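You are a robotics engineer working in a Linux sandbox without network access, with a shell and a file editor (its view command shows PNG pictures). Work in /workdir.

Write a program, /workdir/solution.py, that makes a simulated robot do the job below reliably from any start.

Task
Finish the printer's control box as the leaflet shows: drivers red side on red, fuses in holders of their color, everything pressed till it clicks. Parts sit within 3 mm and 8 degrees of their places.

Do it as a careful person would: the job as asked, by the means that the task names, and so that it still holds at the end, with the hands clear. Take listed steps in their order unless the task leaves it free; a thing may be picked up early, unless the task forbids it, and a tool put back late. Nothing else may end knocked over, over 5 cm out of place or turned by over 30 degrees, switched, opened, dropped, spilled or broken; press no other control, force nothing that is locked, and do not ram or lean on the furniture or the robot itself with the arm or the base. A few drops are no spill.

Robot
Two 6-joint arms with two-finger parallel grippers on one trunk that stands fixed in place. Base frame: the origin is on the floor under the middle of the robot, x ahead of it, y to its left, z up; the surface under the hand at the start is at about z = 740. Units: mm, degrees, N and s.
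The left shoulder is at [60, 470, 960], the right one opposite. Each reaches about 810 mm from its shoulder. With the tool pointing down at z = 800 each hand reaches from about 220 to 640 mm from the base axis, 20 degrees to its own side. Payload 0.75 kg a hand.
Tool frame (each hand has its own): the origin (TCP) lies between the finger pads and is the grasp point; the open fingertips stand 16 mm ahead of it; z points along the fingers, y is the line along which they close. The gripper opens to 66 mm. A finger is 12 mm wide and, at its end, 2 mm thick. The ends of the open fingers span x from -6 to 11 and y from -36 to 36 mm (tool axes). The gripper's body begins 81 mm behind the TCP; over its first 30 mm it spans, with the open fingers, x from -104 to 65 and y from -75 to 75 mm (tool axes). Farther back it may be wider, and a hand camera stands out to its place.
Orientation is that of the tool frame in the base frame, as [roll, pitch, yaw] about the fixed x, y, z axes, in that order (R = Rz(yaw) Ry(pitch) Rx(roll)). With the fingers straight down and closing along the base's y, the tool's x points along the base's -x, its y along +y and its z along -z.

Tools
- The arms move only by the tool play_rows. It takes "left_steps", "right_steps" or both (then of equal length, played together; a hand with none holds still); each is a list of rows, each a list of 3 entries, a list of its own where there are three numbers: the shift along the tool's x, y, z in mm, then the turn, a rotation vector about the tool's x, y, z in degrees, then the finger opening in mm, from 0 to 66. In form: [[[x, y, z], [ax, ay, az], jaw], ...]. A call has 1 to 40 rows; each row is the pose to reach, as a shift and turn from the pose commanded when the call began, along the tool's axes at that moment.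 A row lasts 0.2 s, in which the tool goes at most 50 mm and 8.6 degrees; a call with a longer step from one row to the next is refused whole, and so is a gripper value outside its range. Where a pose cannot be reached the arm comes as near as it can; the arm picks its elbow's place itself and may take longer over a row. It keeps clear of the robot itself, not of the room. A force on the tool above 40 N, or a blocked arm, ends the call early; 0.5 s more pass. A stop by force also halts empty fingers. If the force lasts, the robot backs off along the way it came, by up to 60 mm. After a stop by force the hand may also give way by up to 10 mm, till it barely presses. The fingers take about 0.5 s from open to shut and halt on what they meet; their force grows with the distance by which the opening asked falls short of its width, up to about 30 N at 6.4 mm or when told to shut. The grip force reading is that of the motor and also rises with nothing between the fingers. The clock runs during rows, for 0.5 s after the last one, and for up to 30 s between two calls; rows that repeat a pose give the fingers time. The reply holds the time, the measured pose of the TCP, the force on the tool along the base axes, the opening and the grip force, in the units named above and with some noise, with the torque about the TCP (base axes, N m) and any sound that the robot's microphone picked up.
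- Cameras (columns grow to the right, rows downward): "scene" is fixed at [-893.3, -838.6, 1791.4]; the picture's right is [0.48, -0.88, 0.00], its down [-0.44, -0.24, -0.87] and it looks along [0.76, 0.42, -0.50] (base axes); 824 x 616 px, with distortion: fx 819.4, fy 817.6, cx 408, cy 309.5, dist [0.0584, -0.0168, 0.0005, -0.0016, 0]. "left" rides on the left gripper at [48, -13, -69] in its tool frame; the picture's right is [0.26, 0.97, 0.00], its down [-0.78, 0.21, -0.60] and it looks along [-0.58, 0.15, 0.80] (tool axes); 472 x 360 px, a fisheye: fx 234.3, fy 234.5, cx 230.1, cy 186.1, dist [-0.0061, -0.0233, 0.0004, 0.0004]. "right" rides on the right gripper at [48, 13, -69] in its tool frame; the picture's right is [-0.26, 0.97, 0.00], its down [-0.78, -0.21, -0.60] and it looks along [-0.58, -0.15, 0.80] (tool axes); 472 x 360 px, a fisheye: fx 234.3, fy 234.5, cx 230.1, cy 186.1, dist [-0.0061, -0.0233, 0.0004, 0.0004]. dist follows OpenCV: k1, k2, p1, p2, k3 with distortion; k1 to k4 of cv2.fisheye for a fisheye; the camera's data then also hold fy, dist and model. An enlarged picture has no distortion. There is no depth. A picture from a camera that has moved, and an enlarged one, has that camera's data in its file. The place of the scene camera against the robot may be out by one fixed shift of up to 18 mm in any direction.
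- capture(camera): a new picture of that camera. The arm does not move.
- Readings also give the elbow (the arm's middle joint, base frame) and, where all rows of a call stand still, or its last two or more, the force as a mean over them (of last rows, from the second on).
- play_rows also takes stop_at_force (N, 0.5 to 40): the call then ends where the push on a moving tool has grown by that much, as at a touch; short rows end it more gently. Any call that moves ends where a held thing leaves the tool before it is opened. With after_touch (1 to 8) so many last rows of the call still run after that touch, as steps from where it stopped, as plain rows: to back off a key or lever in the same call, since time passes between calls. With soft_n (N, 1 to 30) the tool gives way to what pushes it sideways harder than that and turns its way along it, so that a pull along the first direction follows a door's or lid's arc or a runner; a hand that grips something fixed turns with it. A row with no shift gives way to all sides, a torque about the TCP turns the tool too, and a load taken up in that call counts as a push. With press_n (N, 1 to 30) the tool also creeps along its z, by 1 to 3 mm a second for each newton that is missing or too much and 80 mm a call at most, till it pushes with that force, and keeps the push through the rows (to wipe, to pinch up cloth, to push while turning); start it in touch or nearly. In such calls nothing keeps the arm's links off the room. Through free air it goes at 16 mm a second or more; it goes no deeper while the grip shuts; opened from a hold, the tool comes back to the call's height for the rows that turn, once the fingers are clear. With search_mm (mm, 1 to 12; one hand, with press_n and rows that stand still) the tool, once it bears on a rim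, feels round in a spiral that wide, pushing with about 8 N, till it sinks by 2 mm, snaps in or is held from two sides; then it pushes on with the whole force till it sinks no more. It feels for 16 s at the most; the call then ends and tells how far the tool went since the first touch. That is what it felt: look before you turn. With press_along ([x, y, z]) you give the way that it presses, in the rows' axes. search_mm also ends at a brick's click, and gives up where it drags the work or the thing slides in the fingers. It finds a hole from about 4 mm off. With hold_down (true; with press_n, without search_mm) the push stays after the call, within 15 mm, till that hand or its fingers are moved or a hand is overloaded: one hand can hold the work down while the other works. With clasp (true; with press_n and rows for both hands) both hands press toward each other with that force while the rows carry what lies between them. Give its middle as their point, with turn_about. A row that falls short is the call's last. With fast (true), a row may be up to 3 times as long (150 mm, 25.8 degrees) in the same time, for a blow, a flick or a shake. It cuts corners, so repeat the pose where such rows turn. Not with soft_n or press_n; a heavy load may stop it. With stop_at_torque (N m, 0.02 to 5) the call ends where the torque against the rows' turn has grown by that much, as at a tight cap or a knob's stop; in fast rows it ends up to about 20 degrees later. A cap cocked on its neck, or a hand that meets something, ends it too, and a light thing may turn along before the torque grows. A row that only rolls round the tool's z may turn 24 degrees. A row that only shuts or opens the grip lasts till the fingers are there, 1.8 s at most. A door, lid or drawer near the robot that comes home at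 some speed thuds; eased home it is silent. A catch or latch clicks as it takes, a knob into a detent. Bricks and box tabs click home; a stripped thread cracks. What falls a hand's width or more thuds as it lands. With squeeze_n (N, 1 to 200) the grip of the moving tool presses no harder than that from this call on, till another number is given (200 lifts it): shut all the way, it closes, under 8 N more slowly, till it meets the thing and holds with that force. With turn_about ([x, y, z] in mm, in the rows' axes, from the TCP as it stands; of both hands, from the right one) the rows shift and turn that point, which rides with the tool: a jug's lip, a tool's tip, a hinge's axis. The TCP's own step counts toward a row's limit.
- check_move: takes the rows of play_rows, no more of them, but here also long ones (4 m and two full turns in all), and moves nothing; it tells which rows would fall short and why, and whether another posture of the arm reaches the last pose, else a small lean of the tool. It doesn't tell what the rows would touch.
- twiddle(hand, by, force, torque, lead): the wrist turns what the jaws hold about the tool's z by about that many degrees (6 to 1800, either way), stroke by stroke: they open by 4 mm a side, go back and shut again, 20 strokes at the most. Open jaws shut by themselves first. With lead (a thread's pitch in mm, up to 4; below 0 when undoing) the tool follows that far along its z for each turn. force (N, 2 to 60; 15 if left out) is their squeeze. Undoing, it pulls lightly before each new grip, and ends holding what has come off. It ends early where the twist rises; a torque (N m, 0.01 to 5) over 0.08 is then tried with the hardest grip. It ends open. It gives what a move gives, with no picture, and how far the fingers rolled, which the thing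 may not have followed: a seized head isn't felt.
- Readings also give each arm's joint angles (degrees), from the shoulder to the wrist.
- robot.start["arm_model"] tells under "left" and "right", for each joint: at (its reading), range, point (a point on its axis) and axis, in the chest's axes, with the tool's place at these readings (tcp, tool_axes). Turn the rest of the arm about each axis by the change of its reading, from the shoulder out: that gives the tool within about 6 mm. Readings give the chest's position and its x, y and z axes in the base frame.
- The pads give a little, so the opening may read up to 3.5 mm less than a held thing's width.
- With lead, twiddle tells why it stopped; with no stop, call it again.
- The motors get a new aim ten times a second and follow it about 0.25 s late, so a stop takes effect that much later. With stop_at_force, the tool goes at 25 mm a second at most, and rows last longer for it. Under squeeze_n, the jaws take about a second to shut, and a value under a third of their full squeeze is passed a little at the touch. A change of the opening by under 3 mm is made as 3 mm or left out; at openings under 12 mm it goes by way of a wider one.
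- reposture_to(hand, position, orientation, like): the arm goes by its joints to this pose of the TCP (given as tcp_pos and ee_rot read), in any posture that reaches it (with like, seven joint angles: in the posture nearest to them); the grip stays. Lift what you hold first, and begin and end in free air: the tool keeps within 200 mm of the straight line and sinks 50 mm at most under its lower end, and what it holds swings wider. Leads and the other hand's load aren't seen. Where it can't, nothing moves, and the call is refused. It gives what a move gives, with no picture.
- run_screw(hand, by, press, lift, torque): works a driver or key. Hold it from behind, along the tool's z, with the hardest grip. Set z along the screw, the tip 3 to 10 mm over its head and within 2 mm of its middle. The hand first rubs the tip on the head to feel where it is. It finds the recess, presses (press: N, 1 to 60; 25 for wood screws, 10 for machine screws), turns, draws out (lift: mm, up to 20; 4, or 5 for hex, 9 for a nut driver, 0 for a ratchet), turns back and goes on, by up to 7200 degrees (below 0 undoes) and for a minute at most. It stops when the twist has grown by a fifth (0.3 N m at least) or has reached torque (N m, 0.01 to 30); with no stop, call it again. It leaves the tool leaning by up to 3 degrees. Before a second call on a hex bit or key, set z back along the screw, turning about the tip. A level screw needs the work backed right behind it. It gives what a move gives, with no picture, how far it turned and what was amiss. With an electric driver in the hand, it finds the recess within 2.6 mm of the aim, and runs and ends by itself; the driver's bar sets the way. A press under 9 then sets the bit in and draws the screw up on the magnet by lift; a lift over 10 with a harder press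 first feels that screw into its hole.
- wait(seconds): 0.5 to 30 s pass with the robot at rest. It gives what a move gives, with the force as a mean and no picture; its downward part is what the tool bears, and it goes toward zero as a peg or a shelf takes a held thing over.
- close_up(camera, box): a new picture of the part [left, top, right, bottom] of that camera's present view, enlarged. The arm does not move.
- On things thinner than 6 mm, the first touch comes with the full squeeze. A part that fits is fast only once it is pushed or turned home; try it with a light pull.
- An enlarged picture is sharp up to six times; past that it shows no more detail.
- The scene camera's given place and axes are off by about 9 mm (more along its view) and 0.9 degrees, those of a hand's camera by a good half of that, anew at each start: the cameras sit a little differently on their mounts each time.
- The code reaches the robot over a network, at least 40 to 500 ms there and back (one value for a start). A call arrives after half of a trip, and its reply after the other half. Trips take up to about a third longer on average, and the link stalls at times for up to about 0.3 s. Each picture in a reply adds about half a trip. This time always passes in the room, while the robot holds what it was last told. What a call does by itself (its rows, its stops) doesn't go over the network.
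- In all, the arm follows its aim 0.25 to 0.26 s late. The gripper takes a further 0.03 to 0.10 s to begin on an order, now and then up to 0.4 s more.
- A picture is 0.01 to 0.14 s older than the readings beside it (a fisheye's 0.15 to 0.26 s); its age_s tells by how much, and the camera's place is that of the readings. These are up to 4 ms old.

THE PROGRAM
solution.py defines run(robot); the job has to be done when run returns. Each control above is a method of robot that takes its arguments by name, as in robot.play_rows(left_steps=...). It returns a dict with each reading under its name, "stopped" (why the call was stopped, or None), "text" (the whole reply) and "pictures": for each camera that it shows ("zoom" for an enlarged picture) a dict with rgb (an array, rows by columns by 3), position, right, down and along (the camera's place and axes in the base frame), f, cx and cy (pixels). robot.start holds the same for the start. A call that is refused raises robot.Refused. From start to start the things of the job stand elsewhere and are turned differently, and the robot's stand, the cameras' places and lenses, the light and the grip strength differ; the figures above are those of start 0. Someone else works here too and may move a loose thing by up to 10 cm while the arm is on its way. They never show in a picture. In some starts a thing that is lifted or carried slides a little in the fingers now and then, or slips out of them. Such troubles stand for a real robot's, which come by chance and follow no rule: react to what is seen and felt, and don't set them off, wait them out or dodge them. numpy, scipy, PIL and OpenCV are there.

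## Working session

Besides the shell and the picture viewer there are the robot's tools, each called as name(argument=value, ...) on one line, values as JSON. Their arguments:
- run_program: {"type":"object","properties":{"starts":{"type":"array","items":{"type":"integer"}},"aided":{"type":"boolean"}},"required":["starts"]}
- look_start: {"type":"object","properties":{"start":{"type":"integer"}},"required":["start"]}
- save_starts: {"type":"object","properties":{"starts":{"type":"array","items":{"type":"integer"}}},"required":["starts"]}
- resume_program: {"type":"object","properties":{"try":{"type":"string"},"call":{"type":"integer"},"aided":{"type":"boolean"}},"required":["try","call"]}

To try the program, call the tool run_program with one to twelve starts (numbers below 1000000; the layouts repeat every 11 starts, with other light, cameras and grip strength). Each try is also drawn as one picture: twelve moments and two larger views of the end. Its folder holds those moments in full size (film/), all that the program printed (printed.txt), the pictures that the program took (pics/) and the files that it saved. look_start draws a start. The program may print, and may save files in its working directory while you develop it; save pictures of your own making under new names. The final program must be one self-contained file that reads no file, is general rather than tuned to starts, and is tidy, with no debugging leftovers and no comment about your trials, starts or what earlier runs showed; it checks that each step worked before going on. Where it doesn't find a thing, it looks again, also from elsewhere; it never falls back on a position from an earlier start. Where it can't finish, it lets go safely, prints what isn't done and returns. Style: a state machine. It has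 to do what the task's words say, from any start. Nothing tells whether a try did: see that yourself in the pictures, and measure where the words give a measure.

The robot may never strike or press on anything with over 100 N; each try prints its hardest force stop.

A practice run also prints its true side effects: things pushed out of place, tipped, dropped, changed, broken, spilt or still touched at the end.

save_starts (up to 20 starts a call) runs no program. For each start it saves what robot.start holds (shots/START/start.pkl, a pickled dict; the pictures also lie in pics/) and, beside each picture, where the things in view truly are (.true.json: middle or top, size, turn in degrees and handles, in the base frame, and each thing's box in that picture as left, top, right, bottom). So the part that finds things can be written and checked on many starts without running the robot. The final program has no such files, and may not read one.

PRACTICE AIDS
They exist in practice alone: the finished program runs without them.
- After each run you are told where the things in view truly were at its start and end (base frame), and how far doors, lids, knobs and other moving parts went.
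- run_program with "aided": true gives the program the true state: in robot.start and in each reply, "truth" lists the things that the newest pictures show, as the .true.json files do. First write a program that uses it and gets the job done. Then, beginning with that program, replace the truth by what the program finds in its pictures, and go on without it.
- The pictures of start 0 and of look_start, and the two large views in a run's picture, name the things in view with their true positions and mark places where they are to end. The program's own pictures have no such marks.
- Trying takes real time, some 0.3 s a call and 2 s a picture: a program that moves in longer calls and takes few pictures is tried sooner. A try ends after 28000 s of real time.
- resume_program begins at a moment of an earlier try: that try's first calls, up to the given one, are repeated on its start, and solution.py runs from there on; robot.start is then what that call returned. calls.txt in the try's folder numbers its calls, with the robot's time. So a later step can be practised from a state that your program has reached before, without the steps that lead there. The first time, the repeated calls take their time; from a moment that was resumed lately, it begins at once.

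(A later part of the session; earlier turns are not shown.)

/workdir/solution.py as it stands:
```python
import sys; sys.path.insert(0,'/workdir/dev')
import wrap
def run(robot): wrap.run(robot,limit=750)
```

```bash
cd /workdir; wc -l src/*; cat build.sh; cat dev/mk.sh; cat dev/sum.sh
```

```text
      0 src/__pycache__
     77 src/a_geometry.py
    225 src/b_shapes.py
    266 src/c_vision.py
    294 src/d_arm.py
    144 src/e_bench.py
    297 src/f_plan.py
    515 src/g_job.py
   1818 total
#!/bin/bash
# concatenates src into dev/prog.py (importable); with "final" also into solution.py
cd /workdir; cat src/[a-z]_*.py > dev/prog.py
[ "$1" = final ] && cp dev/prog.py solution.py
exit 0
#!/bin/bash
# dev/mk.sh "<args of wrap.run>" : builds and writes a dev solution.py
cd /workdir; ./build.sh; (cd dev; python3 -c "import prog") || exit 1
printf "import sys; sys.path.insert(0,'/workdir/dev')\nimport wrap\ndef run(robot): wrap.run(robot,$1)\n" > solution.py
#!/bin/bash
# dev/sum.sh RUN : one line per start: states' milestones and troubles
for d in /workdir/runs/$1_start*; do echo "== $(basename $d): $(grep -E "heard (pop|[^s])|^!!|^RELEASE|^END|Error" $d/log.txt | cut -c1-90 | sed 's/ t[0-9]* real.*//; s/ {.*//; s/^ *//; s/RELEASE c/R/; s/the //g' | tr '\n' ';')"; donewc: src/__pycache__: Is a directory
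```

```bash
cd /workdir; cat src/g_job.py | sed -n 1,520p
```

```text
# ---------------------------------------------------------------------------------------------
# The job, as a state machine: each state is a method that does one step and names the next
# ---------------------------------------------------------------------------------------------

SEEN = 0.44         # the least agreement at which a model counts as found in a picture
LOOSE = (3, 3, 3, 5, 5, 5)                  # how far a fit may stray, along and about each axis
FLAT = (1.5, 1.5, 0.1, 0.05, 0.05, 0.7)     # the same for a thing that can only slide
TROUBLES_A_STEP = 12
TABLE_GRID = lattice(np.arange(205, 740, 2.5), np.arange(-620, 620, 2.5), [0]).reshape(496, -1, 3)
DECK_GRID = lattice(np.arange(-96, 96, 1.5), np.arange(-66, 66, 1.5), [0]).reshape(88, -1, 3)
LOOKOUTS = [(480, 60, 15), (290, 60, 0), (300, 330, 0), (520, 330, 15)]    # x, y to the arm's side, tilt


class Job:
    def __init__(self, robot):
        self.link = Link(robot)
        self.hands = Hand(self.link, "left"), Hand(self.link, "right")
        self.bench = Bench()
        self.planner = Planner(self.bench, self.hands)
        self.calibrated = False
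        self.clue = None        # where a thing was last seen that is now missed
        self.grasp = None       # the grasp under way
        self.slide = None       # by how much the box is to be slid
        self.seat = None        # where on the box the part in the fitter's hand belongs
        self.troubles = 0       # since the last step was done
        self.retries = 0        # with the same part in hand
        self.skipped = []

    def run(self):
        state = self.wake
        while state:
            state = self.advance(state)
        undone = [kind.name for kind, _ in self.skipped + self.bench.steps]
        print(f"Not fitted: {', '.join(undone)}." if undone else "The control box is finished.")

    def advance(self, state):
        try:
            return state()
        except Trouble as trouble:
            print(f"{state.__name__}: {trouble}")
            self.troubles += 1
            self.planner.unrest = 0.1 + 0.4 * self.troubles
            if self.troubles < 2 * TROUBLES_A_STEP:
                return self.recover
            return self.finish if self.troubles < 2 * TROUBLES_A_STEP + 5 else None

    # Moving about

    @property
    def holder(self):
        """The hand that carries something."""
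        return next((hand for hand in (self.planner.fitter, self.planner.helper) if hand.load), None)

    def go(self, hand, goal, jaw=None):
        if goal is None:
            raise Trouble(f"no place for the {hand.side} hand")
        hand.play(self.planner.route(hand, goal), jaw, rest=3)

    def park(self, hand):
        if length(hand.pose[:3, 3] - hand.home[:3, 3]) > 40:
            self.go(hand, hand.home, None if hand.load else 66)

    def go_alone(self, hand, goal, jaw=None):
        self.park(self.planner.other(hand))
        self.go(hand, goal, jaw)

    def close_on(self, hand, goal, grip):
        """Go in from a little way back and shut the fingers; they must meet what was expected."""
        hand.line_up(backed(goal, 20), goal[:3, 2], 0.9)
        hand.glide(goal)
        if gap(hand.pose, goal)[2] > 1:
            hand.glide(goal)
        hand.grip(0)
        if not 0.75 * grip.width - 1 < hand.width < 1.15 * grip.width + 2:
            raise Trouble(f"the {hand.side} hand closed to {hand.width:.1f} mm, not {grip.width:.1f} mm")

    def let_go(self, hand, spare=13):
        """Open the fingers clear of what they hold, and draw the hand back."""
        hand.load = None
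        hand.grip(hand.width + spare)
        hand.draw(-STANDOFF * hand.pose[:3, 2])

    # Looking

    def screens(self, hand, *without):
        return self.bench.scene(*without) + [STAND, FAR_END] + self.planner.other(hand).solids(without=without)

    def missing(self):
        return self.bench.missing(*{hand.load for hand in self.hands if hand.load})

    def identify(self, view, thing, slack):
        """The best pose at rest for a thing near its present one, and how well that agrees."""
        shape, below = thing.shape, self.bench.scene(thing)
        spread = LOOSE if self.calibrated else np.multiply(LOOSE, (4, 4, 4, 1, 1, 1))
        guesses = likely_poses(shape, view, thing.middle, slack, thing.kind.attitudes, 4 if shape.large else 8)
        guesses = [landed(shape, guess, view.eye, [] if thing.kind is BOX_KIND else below) for guess in guesses]
        pose, score = recognise(shape, view, guesses, spread)
        if shape.large:
            return recognise(shape, view, [pose, pose @ turn(z=180)], spread)
        return pose, score * (clearance(solid_hull(shape, pose), below + [TABLE_TOP]) > -4.5)

    def examine(self, hand, thing):
        """Take a close look at a likely place, and note the thing if it is there."""
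        size = thing.shape.radius
        view = hand.close_up(thing.middle, 1.3 * size + 12, self.screens(hand))
        thing.pose, score = self.identify(view, thing, 0.4 * size + 6)
        if score > SEEN:
            self.bench.add(thing)

    def scan_table(self, hand, kinds):
        """Take an overview, and examine each patch that has the colours of something missing."""
        overview = hand.overview()
        for kind in kinds:
            shape = self.bench.box_shape if kind is BOX_KIND else kind.shape
            grid = TABLE_GRID + (0, 0, TABLE + shape.middle[2])
            known = cast(self.screens(hand), overview.eye, unit(grid - overview.eye).reshape(-1, 3))[0] < 900
            bare = cv2.dilate(known.reshape(grid.shape[:2]).astype(np.uint8), np.ones((5, 5))) == 0
            evidence = overview.evidence(grid)[[PAINT[paint] for paint in self.bench.paints(kind)]].max(0)
            evidence *= (bare | (kind is COVER_KIND)) & (length(grid - overview.eye) < 400 + 2 * shape.radius)
            for point in peaks(evidence, grid, shape.radius, 1 if shape.large else 4 if kind is DRIVER_KIND else 2):
                if kind not in self.missing():
                    break
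                thing, viewer = Thing(kind, shift(*point - shape.middle), shape), hand
                if shape.large:
                    rough = likely_poses(shape, overview, point, 0.7 * shape.radius, kind.attitudes, 1)[0]
                    thing.pose = landed(shape, rough, overview.eye, [])
                    viewer, pose = next(self.lookouts_on(thing.top))
                    self.go_alone(viewer, pose, 66)
                self.examine(viewer, thing)

    def scan_box(self, hand, kinds):
        """Look for small parts that have fallen into the box or onto it."""
        box = self.bench.box
        view = self.inspect(hand, box).behind(box.shape, box.pose)
        grid = carry(box.pose, DECK_GRID + (0, 0, self.bench.deck + 7))
        for kind in kinds:
            evidence = view.evidence(grid)[[PAINT[paint] for paint in kind.paints]].max(0)
            for point in peaks(evidence, grid, kind.shape.radius, 5):
                if kind in self.missing():
                    self.examine(hand, Thing(kind, shift(*point - kind.shape.middle), kind.shape))

    def lookouts(self, hand):
        return [shift(x, y * hand.outward, TABLE + 250) @ pointing(0, tilt) for x, y, tilt in LOOKOUTS]

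    def lookouts_on(self, targets):
        """For each hand, the nearer first, a pose from which it looks down on these points."""
        span = length(np.ptp(targets, axis=0))
        for hand in sorted(self.hands, key=lambda hand: (bool(hand.load), length(targets.mean(0) - hand.shoulder))):
            yield hand, self.planner.vantage(hand, targets, (140 + span, 220 + span), (-10, 45), lambda p: 8 * p[2, 2])

    def search_plan(self, small):
        """(scan, hand, pose) for each look: where the thing was last, all over the table, then from other sides."""
        around, box = lattice((-35, 35), (-35, 35), [TABLE + 60]), self.bench.box
        if self.clue is not None:
            looks = [(self.scan_table, around + self.clue * (1, 1, 0))]
            if small and box:
                looks.insert(int(length((self.clue - box.middle)[:2]) > 100), (self.scan_box, box.top))
            for pair in zip(*(self.lookouts_on(targets) for _, targets in looks)):
                yield from ((scan, *lookout) for (scan, _), lookout in zip(looks, pair))
        yield from ((self.scan_table, hand, pose) for hand in self.hands[::-1] for pose in self.lookouts(hand))
        for point in lattice((620, 420, 270), (0, -230, 230, -450, 450), [0]):
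            yield self.scan_table, *next(self.lookouts_on(around + point))

    def inspect(self, hand, thing, slack=10):
        """Measure anew where a thing lies. Gives the view."""
        view = hand.close_up(thing.middle, thing.shape.radius + slack + 3, self.screens(hand, thing))
        known, swing = (levelled(thing.pose), 0.5) if thing.kind is BOX_KIND else (thing.pose, 4)
        pose, score = follow(thing.shape, known, view, slack, swing)
        if thing.shape.large and length(gap(known, pose)) < 6:
            score += 0.12
        if score < SEEN + 0.1 * (not thing.shape.large):
            pose, score = max((pose, score), self.identify(view, thing, slack), key=lambda found: found[1])
        if score < SEEN:
            self.bench.miss(thing)
            self.clue = thing.middle
            raise Trouble(f"the {thing.kind.name} is not where it was")
        thing.pose = pose
        return view

    def measure_hold(self, hand):
        """See how the load sits in the fingers."""
        shape, pose = hand.load.shape, hand.pose @ hand.hold
        view = hand.close_up(carry(pose, shape.middle), shape.radius + 9, self.screens(hand))
        swings = [hand.pose @ turn(y=pitch) @ turn(z=yaw) @ hand.hold
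                  for pitch in range(-40, 41, 10) for yaw in (0, -15, 15)]
        pose, score = follow(shape, pose, view, 7, 4, () if shape.large else swings)
        if score > SEEN - 0.1:
            hand.hold = inverse(hand.pose) @ pose

    def sight_part(self, part):
        """Find the box in both hands' pictures, and then a small part in the two together."""
        box = self.bench.box
        centre = (part.pose[:3, 3] + (box.pose @ self.seat)[:3, 3]) / 2
        views = [hand.close_up(centre, 75 if part.kind is KNOB_KIND else 48, self.screens(hand, box, part))
                 for hand in (self.planner.fitter, self.planner.helper)]
        seen = [follow(box.shape, levelled(box.pose), view.behind(part.shape, part.pose), 8, 0.5) for view in views]
        if min(score for _, score in seen) < SEEN - 0.12:
            raise Trouble("the box can't be made out")
        box.pose = seen[0][0]
        views[1].move(box.pose @ inverse(seen[1][0]))
        guesses = [shift(*aside) @ part.pose for aside in 2.5 * np.r_[np.eye(3), -np.eye(3)]]
        return best_fit(part.shape, part.pose, guesses, [view.behind(box.shape, box.pose) for view in views], LOOSE)

    def sight_cover(self, cover):
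        """The cover hides most of the box, so the helper alone watches both, from where it saw all of the box."""
        helper, box = self.planner.helper, self.bench.box
        view = helper.close_up((cover.middle + box.middle) / 2, 140, self.screens(helper, box, cover))
        pose, score = follow(cover.shape, cover.pose, view, 8, 2)
        box.pose = fit(box.shape, box.pose, [view.behind(cover.shape, pose)], FLAT, (3, 2, 1.2, 1.2))[0]
        return pose, score

    def measure_seating(self, part):
        """See where a part is that is held over its seat or stands on it. Gives its shift and turn from there."""
        fitter = self.planner.fitter
        if part is fitter.load:
            part.pose = fitter.pose @ fitter.hold
        pose, score = self.sight_cover(part) if part.kind is COVER_KIND else self.sight_part(part)
        if score < SEEN - 0.15:
            raise Trouble(f"the {part.kind.name} can't be made out")
        part.pose = pose
        if part is fitter.load:
            fitter.hold = inverse(fitter.pose) @ pose
        return gap(self.bench.box.pose @ self.seat, pose) * (1, 1, 1, 1, 1, part.kind is not KNOB_KIND)

    # States

    def wake(self):
        """Find out where the cameras sit on the hands."""
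        for hand in self.hands:
            hand.settle()
        for hand in self.hands:
            for pose in self.lookouts(hand)[::-1]:
                self.go_alone(hand, pose, 66)
                if hand.calibrate_camera():
                    break
        return self.search

    def search(self):
        """Look for what is missing, the large things first."""
        small = [RACK_KIND, KNOB_KIND, *FUSE_KINDS.values(), DRIVER_KIND]
        for group in ([BOX_KIND], [COVER_KIND], small) if self.calibrated else ([BOX_KIND],):
            for scan, hand, pose in self.search_plan(group is small):
                wanted = [kind for kind in group if kind in self.missing()]
                if set(wanted) <= {RACK_KIND}:
                    break
                if pose is not None and not hand.load:
                    self.go_alone(hand, pose, 66)
                    scan(hand, wanted)
        if self.bench.box and not self.calibrated:
            return self.calibrate
        if not self.bench.box or not self.parts():
            self.troubles += 3
            print(f"Not found: {', '.join(kind.name for kind in self.missing())}.")
        else:
            self.clue = None
        return self.choose

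    def calibrate(self):
        """Look at the box from several sides with each hand, and learn from that how the arms err."""
        box, sightings, misfits = self.bench.box, [], []
        for hand in sorted(self.hands, key=lambda hand: length(box.middle - hand.shoulder)):
            visited, wanted = [], len(sightings) + 4

            def sameness(pose):
                return -min([length(hand.joints(pose) - q) for q in visited] + [110]) / 15

            while len(sightings) < wanted and len(visited) < 7:
                self.go_alone(hand, self.planner.vantage(hand, box.top, (230, 400), (-10, 42), sameness), 66)
                visited.append(hand.angles)
                view = hand.close_up(box.middle, box.shape.radius + 30, self.screens(hand, box))
                pose, score = follow(box.shape, box.pose, view, 45)
                if score > SEEN - 0.05:
                    sightings.append((hand, hand.angles, inverse(hand.pose) @ pose))
                    box.pose, misfits = calibrate_arms(self.hands, sightings)
        agreed = Counter(sighting[0] for sighting, misfit in zip(sightings, misfits) if misfit < 5)
        self.calibrated = all(agreed[hand] >= 3 for hand in self.hands)
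        if not self.calibrated:
            self.bench.miss(box)
            raise Trouble("the sightings of the box don't agree")
        return self.search

    def choose(self):
        """Decide how to go on."""
        bench = self.bench
        if bench.steps and self.troubles > TROUBLES_A_STEP:
            self.skipped.append(bench.steps.pop(0))
            self.troubles = 0
        if not bench.steps or (self.skipped and bench.steps[0][0] in (COVER_KIND, KNOB_KIND)):
            return self.finish
        if not self.calibrated or not bench.box or not self.parts():
            return self.search
        if self.holder is None:
            self.retries = 0
            return self.plan
        self.retries += 1
        if self.holder.load in self.parts() and self.grasp.use != "move":
            if self.holder is self.planner.fitter and self.retries <= 3:
                return self.offer
            if self.holder is self.planner.helper and self.retries <= 1:
                return self.hand_over
        return self.set_down

    def parts(self):
        """The parts, lying or held, that would do for the present step."""
        things = self.bench.things + [hand.load for hand in self.hands if hand.load]
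        return [thing for thing in things if thing.kind in [kind for kind, _ in self.bench.steps[:1]]]

    def plan(self):
        """Decide what to take hold of: the box if it is out of reach, what is in its way, or the next part."""
        planner, box, parts = self.planner, self.bench.box, self.parts()
        if self.grasp is None:
            planner.assign_roles()
        self.slide = planner.slide() if planner.overreach(box.pose) > 30 else None
        if self.slide is None:
            self.grasp = planner.next_grasp(parts)
        elif blockers := planner.in_the_way(self.slide):
            options = [planner.grasp(hand, thing, "move") for hand in self.hands for thing in blockers]
            self.grasp = min(options, key=lambda option: option[0])[1]
        else:
            self.grasp = planner.grasp(planner.fitter, box, "pull", self.leverage)[1]
        if self.grasp is None:
            self.clue = parts[0].middle
            self.bench.miss(parts[0])
            raise Trouble(f"no way to get at the {parts[0].kind.name}")
        return self.pick

    def leverage(self, grasp):
        """A handle that is off the line through the box's middle would twist the box."""
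        if grasp.use != "pull":
            return 0
        return abs(np.cross(grasp.pose[:3, 3] - grasp.thing.middle, unit(self.slide))[2]) / 6

    def pick(self):
        """Look at the thing from close by, and grip it."""
        hand, thing, use = self.grasp.hand, self.grasp.thing, self.grasp.use

        def detour(grasp):
            way = gap(hand.pose, backed(grasp.pose, STANDOFF))
            return min(length(way[:3]) / 10 + length(way[3:]) / 8, 4)

        self.go_alone(hand, backed(self.grasp.pose, STANDOFF), self.grasp.opening)
        self.inspect(hand, thing)
        grasp = self.planner.grasp(hand, thing, use, lambda grasp: detour(grasp) + self.leverage(grasp))[1]
        if grasp is None:
            raise Trouble(f"the {thing.kind.name} can't be gripped as it lies")
        if detour(grasp) >= 4:
            self.go(hand, backed(grasp.pose, STANDOFF), grasp.opening)
        self.grasp, hand.jaw = grasp, grasp.opening
        self.close_on(hand, grasp.pose, grasp.grip)
        hold = inverse(hand.pose) @ grasp.pose @ grasp.hold
        hand.hold = shift(y=-carry(hold, grasp.grip.centre)[1]) @ hold
        if use == "pull":
            return self.pull
        self.bench.things.remove(thing)
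        hand.load, hand.held_width = thing, hand.width
        hand.draw(35 * UP)
        self.measure_hold(hand)
        return {"fit": self.offer, "pass": self.hand_over, "move": self.set_down}[use]

    def pull(self):
        """Slide the box over the table."""
        hand, box = self.planner.fitter, self.bench.box
        hand.draw(self.slide, force=12)
        hand.relax()
        box.pose = hand.pose @ hand.hold
        self.let_go(hand, self.grasp.opening - hand.width)
        self.inspect(hand, box, 25)
        return self.choose

    def set_down(self):
        """Put the load on a free spot, from where it can be taken well."""
        hand = self.holder
        thing = hand.load
        goal = self.planner.spot(hand, () if self.slide is None else self.planner.track(self.slide))
        self.go_alone(hand, None if goal is None else shift(z=35) @ goal)
        self.measure_hold(hand)
        goal = shift(z=TABLE - carry(goal @ hand.hold, thing.shape.corners)[:, 2].min()) @ goal
        hand.line_up(shift(z=12) @ goal, -UP, 2, 2)
        hand.glide(shift(z=-1.5) @ goal, 3)
        hand.relax()
        thing.pose = hand.pose @ hand.hold
        self.bench.add(thing)
        self.let_go(hand)
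        return self.choose

    def hand_over(self):
        """The helper holds the part out, and the fitter takes it by its top."""
        fitter, helper = self.planner.fitter, self.planner.helper
        part, meeting = helper.load, self.planner.meeting(helper)
        if meeting is None:
            raise Trouble(f"the {part.kind.name} can't be handed over as it is held")
        giver, grip, on_part = meeting
        self.go_alone(helper, giver)
        self.go(fitter, backed(helper.pose @ helper.hold @ on_part, STANDOFF), grip.width + 9)
        pose = helper.pose @ helper.hold
        view = fitter.close_up(carry(pose, part.shape.middle), part.shape.radius + 14, self.screens(fitter, part))
        pose, score = follow(part.shape, pose, view, 10)
        if score < SEEN - 0.1:
            raise Trouble(f"the fitter can't make out the {part.kind.name}")
        self.close_on(fitter, pose @ on_part, grip)
        hold = inverse(fitter.pose) @ pose
        fitter.load, fitter.held_width = part, fitter.width
        fitter.hold = shift(y=-carry(hold, grip.centre)[1]) @ hold
        self.let_go(helper, 10)
        self.measure_hold(fitter)
        self.retries = 0
        return self.offer

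    def offer(self):
        """Bring the part over its seat, and the helper's camera beside it."""
        planner, box = self.planner, self.bench.box
        fitter, helper, part = planner.fitter, planner.helper, planner.fitter.load
        cost, self.seat = planner.seating(part, fitter.hold)
        if not np.isfinite(cost):
            raise Trouble(f"the {part.kind.name} can't reach its seat as it is held")
        seated = box.pose @ self.seat
        lift = max(SHAFT_TOP + 18 - self.seat[2, 3], 85 * part.shape.large)
        self.park(helper)
        self.go(fitter, shift(z=lift) @ seated @ inverse(fitter.hold))
        self.go(helper, planner.watch(part, seated), 66)
        self.inspect(helper, box, 12)
        return self.align

    def align(self):
        """Line the part up just above its seat, and lower it in; lift it again if it doesn't go."""
        fitter, box, part = self.planner.fitter, self.bench.box, self.planner.fitter.load
        kind = part.kind
        if kind is COVER_KIND:
            self.measure_seating(part)
        for attempt in range(9):
            goal = box.pose @ shift(z=kind.entry + (3 if attempt else 11)) @ self.seat @ inverse(fitter.hold)
            fitter.line_up(goal, -UP, 0.6 * kind.play if attempt else 2.5)
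            miss = self.measure_seating(part)
            off = length(miss[:2]) + np.radians(abs(miss[5])) * min(part.shape.radius, 60) * 0.5
            if off < 0.85 * kind.play and length(miss[3:5]) < 2.5 and miss[2] < kind.entry + 7 and self.enter(miss[2]):
                return self.press
        raise Trouble(f"the {kind.name} can't be lined up")

    def enter(self, height):
        """Lower the part by feel, and wiggle it if it catches on the rim. Tells whether it is in."""
        fitter, box, part = self.planner.fitter, self.bench.box, self.planner.fitter.load
        snug = part.kind.snug
        fitter.glide(shift(z=snug - 1.2 - height) @ fitter.pose, 2)
        miss = self.measure_seating(part)
        if miss[2] > snug + 1 and length(miss[:2]) < 2 * part.kind.play:
            start, (x, y) = fitter.angles, (box.pose @ self.seat)[:3, :2].T
            floor = fitter.pose[2, 3] + snug - 0.3 - miss[2]
            for way in (-unit(miss[0] * x + miss[1] * y), x, -x, y, -y):
                fitter.push(start, 6, 1.5 * way)
                if fitter.pose[2, 3] < floor:
                    break
            fitter.relax()
            miss = self.measure_seating(part)
        if miss[2] < snug + 1.2 and length(miss[:2]) < part.kind.play + 0.5:
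            return True
        fitter.draw(15 * UP)
        return False

    def press(self):
        """Press harder and harder till it clicks."""
        fitter, part = self.planner.fitter, self.planner.fitter.load
        self.link.sounds.clear()
        start = fitter.angles
        for force in (10, 16, 22, 28, 33):
            fitter.push(start, force)
            if self.link.sounds:
                break
        fitter.relax()
        if not self.link.sounds:
            raise Trouble(f"the {part.kind.name} did not click")
        part.pose = fitter.pose @ fitter.hold
        return self.release

    def release(self):
        """Let go, and see that the part has stayed home; from then on it belongs to the box."""
        fitter, bench, part = self.planner.fitter, self.bench, self.planner.fitter.load
        self.link.sounds.clear()
        part.pose = bench.box.pose @ self.seat
        bench.add(part)
        self.let_go(fitter)
        height = self.measure_seating(part)[2]
        if height > (0.6 if self.link.sounds else 2):
            raise Trouble(f"the {part.kind.name} stands {height:.1f} mm above its seat")
        bench.fit(part, self.seat)
        self.troubles, self.planner.unrest = 0, 0.1
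        return self.choose

    def recover(self):
        """After a trouble: see what the hands still hold, get them clear, and go on from there."""
        self.link.call("wait", seconds=1.0)
        for hand in self.hands:
            if hand.slipped:
                self.clue, hand.load = hand.pose[:3, 3], None
        if all(hand.load for hand in self.hands):
            self.planner.helper.load = None
        for hand in self.hands:
            if hand.load is None and hand.jaw == 0:
                self.let_go(hand)
            elif hand.pose[2, 3] < TABLE + 130:
                hand.draw(30 * UP)
            hand.settle()
        if self.holder:
            self.measure_hold(self.holder)
        return self.choose

    def finish(self):
        """Put down what is still held, and take the hands away."""
        if self.holder:
            self.set_down()
        for hand in self.hands:
            self.park(hand)


def run(robot):
    Job(robot).run()
```

```bash
cd /workdir; cat src/a_geometry.py src/d_arm.py
```

```text
"""Finishes the printer's control box: stepper drivers, fuses, cover and knob.

The arms reach straight down only near their shoulders, and the small parts lie on their sides.
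So the box is slid to where one arm (the fitter) reaches all of it, and the other arm (the helper)
picks each part up and hands it over upright. Every fine move is measured with the hand cameras,
by fitting a solid model to the picture. Lengths are in mm, angles in degrees, forces in N.
"""
import copy
import functools
import itertools
from collections import Counter
from dataclasses import dataclass

import cv2
import numpy as np
from scipy.optimize import least_squares
from scipy.spatial.transform import Rotation

# ---------------------------------------------------------------------------------------------
# Poses, as 4 x 4 matrices
# ---------------------------------------------------------------------------------------------


def shift(x=0.0, y=0.0, z=0.0):
    pose = np.eye(4)
    pose[:3, 3] = x, y, z
    return pose


def turn(x=0.0, y=0.0, z=0.0):
    """The pose turned by this rotation vector."""
    pose = np.eye(4)
    pose[:3, :3] = cv2.Rodrigues(np.radians(np.array([x, y, z], float)))[0]
    return pose


def inverse(pose):
    back = np.eye(4)
    back[:3, :3] = pose[:3, :3].T
    back[:3, 3] = -pose[:3, 3] @ pose[:3, :3]
    return back


def carry(pose, points):
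    return np.asarray(points, float) @ pose[:3, :3].T + pose[:3, 3]


def placed(pose, position):
    """The same orientation at another position."""
    moved = pose.copy()
    moved[:3, 3] = position
    return moved


def gap(start, end):
    """Shift and rotation vector from one pose to another, in the axes of the first."""
    step = inverse(start) @ end
    return np.r_[step[:3, 3], Rotation.from_matrix(step[:3, :3]).as_rotvec(degrees=True)]


def nudge(step):
    return shift(*step[:3]) @ turn(*step[3:])


def heading(vector):
    return np.degrees(np.arctan2(vector[1], vector[0]))


def length(vector):
    return np.linalg.norm(vector, axis=-1)


def pointing(yaw, tilt=0.0):
    """Hand orientation: fingers down, camera side away from `yaw`, tips leaning toward it."""
    return turn(z=yaw) @ turn(y=180 - tilt)


# ---------------------------------------------------------------------------------------------
# The arms
# ---------------------------------------------------------------------------------------------

TIP = shift(3.1, 0, 16.5)       # from the TCP to the hand's frame
WRIST = (-3.1, 0, -216.3)       # the middle of the wrist in the hand's frame
UPPER_ARM, FOREARM, STRETCH = np.hypot(60, 300), 300.0, 599.0
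LOWEST = np.array([-120, -100, 8, -120, 14, -166])
HIGHEST = np.array([120, 68, 172, 120, 121, 166])
STIFFNESS = np.array([43, 265, 227, 10.9, 37, 10.4])    # of the joints, in N m a radian
FRICTION = np.array([0.33, 0.8, 0.55, 0.7, 0.5, 0.7])   # how far each trails its aim
SAG = np.array([0, -0.45, 0.1, 0, 0, 0])
UP = np.array([0.0, 0.0, 1.0])


class Trouble(Exception):
    """A step did not work."""


def lattice(*axes):
    return np.stack(np.meshgrid(*axes), -1).reshape(-1, len(axes))


@functools.lru_cache
def gripper_hull(opening, outward):
    """Points on the gripper in the hand's frame, each with the radius that it stands for."""
    groups = []
    for back in (0, 3, 6, 10, 15, 22, 30, 40, 55, 75):
        share = min(back / 40, 1.4)
        across = opening / 2 + np.array([4 * share, 1.6 + 17.8 * share])
        along = np.linspace(-5 - 14.6 * share, 5 + 7.8 * share, 4)
        groups.append((lattice(along, np.r_[across, -across], [-back]), 0.04 * back))
    groups.append((lattice((36, 53), (-10 - 13 * outward, 10 - 13 * outward), (-79, -92)), 9))
    groups.append((lattice(np.linspace(-97, 52, 8), np.linspace(-66, 66, 7), [-107]), 14))
    groups.append((lattice((-95, -45, 5, 50), (-64, 0, 64), (-140,)), 22))
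    groups.append((lattice([0], [0], (-180, -216)), 50))
    return np.concatenate([np.c_[points, [radius] * len(points)] for points, radius in groups])


class Link:
    """The robot, and what it last reported."""

    def __init__(self, robot):
        self.robot, self.latest, self.sounds = robot, robot.start, []

    def call(self, name, **arguments):
        try:
            reply = getattr(self.robot, name)(**arguments)
        except self.robot.Refused as refusal:
            raise Trouble(f"{name} was refused: {refusal}") from None
        if "left_tcp_pos" in reply:
            self.latest = reply
        if reply.get("heard"):
            self.sounds.append(str(reply["heard"]))
        return reply


class Hand:
    """One arm. Joint angles are as the motors count them; poses are where the hand truly is."""

    def __init__(self, link, side):
        self.link, self.side, self.outward = link, side, 1 if side == "left" else -1
        self.shoulder = np.add(link.latest["arm_model"][side]["point"][1], link.latest["chest position"])
        self.error = np.zeros(12)   # offsets of the joints, then of the hand on the wrist
        self.aim, self.jaw = self.angles, min(self.width, 66.0)
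        self.lags = {}              # how far the joints trailed, by the ways in which they moved
        self.slack = SAG            # how far they trailed when the hand last came to rest in free air
        self.load = self.hold = self.held_width = None  # the thing in the fingers, and its pose there
        picture = link.latest["pictures"][side]
        self.lens = {key: value for key, value in picture.items() if key != "rgb"}
        axes = Rotation.from_matrix(np.transpose([picture[key] for key in ("right", "down", "along")]))
        self.camera = inverse(self.pose) @ shift(*picture["position"]) @ turn(*axes.as_rotvec(degrees=True))
        self.home = shift(self.shoulder[0] + 250, self.shoulder[1] * 0.9, TABLE + 260) @ pointing(0)

    # Readings

    @property
    def width(self):
        return self.link.latest[f"{self.side}_grip_width"]

    @property
    def angles(self):
        reading = self.link.latest
        rotation = Rotation.from_euler("xyz", reading[f"{self.side}_ee_rot"], degrees=True)
        return self.solve(shift(*reading[f"{self.side}_tcp_pos"]) @ turn(*rotation.as_rotvec(degrees=True)) @ TIP)

    @property
    def pose(self):
        return self.pose_at(self.angles)

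    @property
    def slipped(self):
        return self.load is not None and self.width < self.held_width * 0.5

    # Kinematics

    def elbow(self, q):
        return shift(*self.shoulder) @ turn(z=q[0]) @ turn(y=q[1]) @ shift(60, 0, 300) @ turn(y=q[2] - 90)

    def forward(self, q):
        wrist = self.elbow(q) @ shift(FOREARM) @ turn(x=q[3]) @ turn(y=q[4]) @ turn(x=q[5]) @ turn(y=90)
        return wrist @ shift(*np.negative(WRIST))

    def reach_for(self, wrist):
        """The first three angles, which bring the wrist to this point or as near as they can."""
        way = wrist - self.shoulder
        span = np.clip(length(way), 100, STRETCH)
        raised, bend = np.degrees(np.arccos([
            (UPPER_ARM ** 2 + span ** 2 - FOREARM ** 2) / (2 * UPPER_ARM * span),
            (UPPER_ARM ** 2 + FOREARM ** 2 - span ** 2) / (2 * UPPER_ARM * FOREARM)]))
        crank = heading((300, 60))
        return np.array([heading(way), heading((way[2], length(way[:2]))) - raised - crank, 180 + crank - bend])

    def solve(self, pose):
        arm = self.reach_for(carry(pose, WRIST))
        m = inverse(turn(z=arm[0]) @ turn(y=arm[1] + arm[2] - 90)) @ pose @ turn(y=-90)
        wrist = np.arctan2(m[1, 0], -m[2, 0]), np.arccos(np.clip(m[0, 0], -1, 1)), np.arctan2(m[0, 1], m[0, 2])
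        return np.r_[arm, np.degrees(wrist)]

    def pose_at(self, q, error=None):
        error = self.error if error is None else error
        return self.forward(q + error[:6]) @ nudge(error[6:])

    def joints(self, pose):
        return self.solve(pose @ inverse(nudge(self.error[6:]))) - self.error[:6]

    def strain(self, pose):
        """How awkward a pose is for this arm: 0 if easy, infinite if out of its reach."""
        if not 230 < length(carry(pose, WRIST) - self.shoulder) < STRETCH - 4:
            return np.inf
        q = self.joints(pose)
        room = np.minimum(q - LOWEST, HIGHEST - q)
        if room.min() < 0:
            return np.inf
        tight = np.maximum(1 - room / (10, 5, 45, 40, 12, 20), 0)
        return tight @ (1, 1, 3, 1, 2, 3) + abs(q[3]) / 100 + abs(q[5]) / 300

    # The room that the arm takes up

    def hull(self, pose, opening=None):
        points = gripper_hull(round(self.width if opening is None else opening), self.outward)
        return np.c_[carry(pose, points[:, :3]), points[:, 3]]

    def bulk(self, q):
        """The hull together with the forearm and the load."""
        pose, forearm = self.pose_at(q), carry(self.elbow(q), lattice(np.linspace(0, FOREARM, 6), [0], [0]))
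        load = [solid_hull(self.load.shape, pose @ self.hold)] if self.load else []
        return np.vstack([self.hull(pose, max(self.width, self.jaw)), np.c_[forearm, [45] * 6], *load])

    def solids(self, q=None, without=()):
        q = self.angles if q is None else q
        pose = self.pose_at(q)
        load = [(self.load.shape, pose @ self.hold)] if self.load not in (None, *without) else []
        return [(gripper(round(self.width), self.outward), pose), (FOREARM_SHAPE, self.elbow(q)), *load]

    # Paths, as lists of joint angles

    def straight(self, start, end, step=12.0):
        way = gap(start, end)
        rows = int(max(length(way[:3]) / step, length(way[3:]) / 3))
        return [self.joints(start @ nudge(way * share)) for share in np.linspace(0, 1, 2 + rows)[1:]]

    def sweep(self, start, end):
        """The wrist goes straight while its own joints turn evenly."""
        first, last = (carry(self.forward(q), WRIST) for q in (start, end))
        rows = int(max(length(last - first) / 30, np.abs(end - start)[3:].max() / 6))
        return [np.r_[self.reach_for(first + (last - first) * share), (start + (end - start) * share)[3:]]
                for share in np.linspace(0, 1, 2 + rows)]

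    # Moving

    def play(self, path, jaw=None, rest=0):
        """Aim at each set of angles in turn, and stay on the last for `rest` more rows."""
        self.jaw = self.jaw if jaw is None else float(np.clip(jaw, 0, 66))
        aims = [self.aim]
        for q in path:
            step = gap(self.forward(aims[-1]), self.forward(q))
            aims += list(np.linspace(aims[-1], q, 2 + int(max(length(step[:3]) / 42, length(step[3:]) / 7.5)))[1:])
        aims = aims[1:] + aims[-1:] * rest
        for first in range(0, len(aims), 40):
            batch, origin = aims[first:first + 40], self.forward(self.aim) @ inverse(TIP)
            steps = [gap(origin, self.forward(q) @ inverse(TIP)).tolist() for q in batch]
            reply = self.link.call("play_rows", **{f"{self.side}_steps": [[s[:3], s[3:], self.jaw] for s in steps]})
            problem = reply["stopped"] or ("out of reach" in reply["text"] and "out of reach")
            self.aim = self.angles if problem else batch[-1]
            if problem:
                raise Trouble(f"the {self.side} hand stopped: {problem}")
            if self.slipped:
                raise Trouble(f"the {self.side} hand has lost the {self.load.kind.name}")

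    def settle(self):
        """Command the pose that the hand is in, so that its aim is known."""
        self.aim = self.angles
        pose = self.forward(self.aim) @ inverse(TIP)
        orientation = Rotation.from_matrix(pose[:3, :3]).as_euler("xyz", degrees=True)
        self.link.call("reposture_to", hand=self.side, position=pose[:3, 3].tolist(), orientation=orientation.tolist())

    def grip(self, jaw):
        self.play([], jaw, rest=5)

    def relax(self):
        """Stop pushing on whatever the hand touches."""
        self.play([self.angles + self.slack], rest=2)

    def push(self, start, down, aside=0 * UP):
        """From the angles at which the hand touched, press down and to one side with these forces."""
        sideways = self.give(aside)
        sideways += np.tanh(sideways / 0.1) * FRICTION * (1, 0, 0, 1, 1, 0)
        self.play([start + self.slack + self.give(-down * UP) + sideways], rest=3)

    def glide(self, goal, step=5.0):
        """Go on straight from where the hand is. Joints that have no way to go are held still."""
        moving = np.abs(self.joints(goal) - self.angles) > 0.2
        lag = np.where(moving, self.aim - self.angles, self.slack * (0, 1, 1, 0, 1, 0))
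        self.play([q + lag for q in self.straight(self.pose, goal, step)], rest=2)

    def draw(self, way, force=0.0):
        """Go straight by this vector, with a lead for the joints' friction and for a force against it."""
        path = self.straight(self.pose, shift(*way) @ self.pose, 8)
        lead = np.tanh((path[0] - self.angles) / 0.1) * FRICTION + SAG + self.give(force * unit(way))
        self.play([q + lead for q in path], rest=2)

    def line_up(self, goal, way, tolerance, tries=4):
        """Run up to a pose along `way`, again and again, till the aim makes up for the joints' friction."""
        end = self.joints(goal)
        run = end - self.joints(shift(*-20 * way) @ goal)
        sense = np.where(run < -0.05, -1, 1)
        run = sense * np.maximum(np.abs(run), 2.8 * FRICTION)
        lag = self.lags.setdefault(tuple(sense), sense * FRICTION + SAG)
        for attempt in range(tries):
            self.play([end + lag - run * share for share in (1, 1, 1, 0.8, 0.6, 0.4, 0.2, 0.08, 0)], rest=2)
            lag += (end - self.angles).clip(-2, 2) * (0.6 if attempt else 0.9)
            self.slack = self.aim - self.angles
            miss, askew = self.pose[:3, 3] - goal[:3, 3], length(gap(goal, self.pose)[3:])
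            if max(length(np.cross(miss, way)), abs(miss @ way) / 2, askew / 2) < tolerance:
                break

    def give(self, force):
        """By how much the joints' aims must lead for the fingertips to push with this force."""
        q = self.angles
        moves = np.array([self.forward(q + step)[:3, 3] - self.forward(q)[:3, 3] for step in 0.01 * np.eye(6)])
        return np.degrees(moves @ force / np.radians(0.01) / 1000 / STIFFNESS)

    # Looking

    def view(self, picture, screens):
        return View(picture, self.pose @ self.camera, [(fingers(round(self.width), 0.8), self.pose), *screens])

    def overview(self, screens=()):
        return self.view(self.link.call("capture", camera=self.side)["pictures"][self.side], screens)

    def close_up(self, point, radius, screens=()):
        """An enlarged picture of what lies within `radius` of a point."""
        seen = carry(inverse(self.pose @ self.camera), point)
        half = np.clip(self.lens["f"] * np.arctan(radius / length(seen)), 30, 170)
        middle = np.clip(project(self.lens, seen), half, (472 - half, 360 - half))
        box = [float(edge) for edge in (*middle - half, *middle + half)]
        return self.view(self.link.call("close_up", camera=self.side, box=box)["pictures"]["zoom"], screens)

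    def calibrate_camera(self):
        """Find from the sight of its own fingers where the camera sits on the hand."""
        view = View(self.overview().lens, self.camera)
        sight = unit(-view.eye)
        guesses = [shift(*sight * depth + (x, y, 0)) for x, y, depth in lattice((-5, 0, 5), (-5, 0, 5), (-8, 0, 8))]
        pose, score = best_fit(fingers(self.width), shift(), guesses, [view], (8, 8, 8, 0.1, 0.1, 0.1))
        if score > 0.6:
            self.camera = inverse(pose) @ self.camera
        return score > 0.6


def calibrate_arms(hands, sightings):
    """Find the arms' errors from (hand, angles, pose in its frame) of one thing that stands on the table.

    Gives that thing's pose, and by how much each sighting still differs from it.
    """
    usual = np.tile([1, 0.8, 1, 2.5, 2, 3, 3, 3, 3, 0.6, 0.6, 0.6], 2)

    def standing(x):
        return shift(x[0], x[1], TABLE) @ turn(z=x[2])

    def gaps(x):
        errors = dict(zip(hands, x[3:].reshape(2, 12)))
        return np.array([gap(standing(x), hand.pose_at(q, errors[hand]) @ seen) for hand, q, seen in sightings])

    def misfit(x):
        return np.r_[(gaps(x) / (1, 1, 1.5, 0.35, 0.35, 0.35)).ravel(), x[3:] / usual]

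    hand, q, seen = sightings[0]
    first = hand.pose_at(q) @ seen
    found = least_squares(misfit, np.r_[first[:2, 3], heading(first[:, 0]), np.zeros(24)], loss="soft_l1").x
    hands[0].error, hands[1].error = found[3:].reshape(2, 12)
    return standing(found), length(gaps(found)[:, :3])
```

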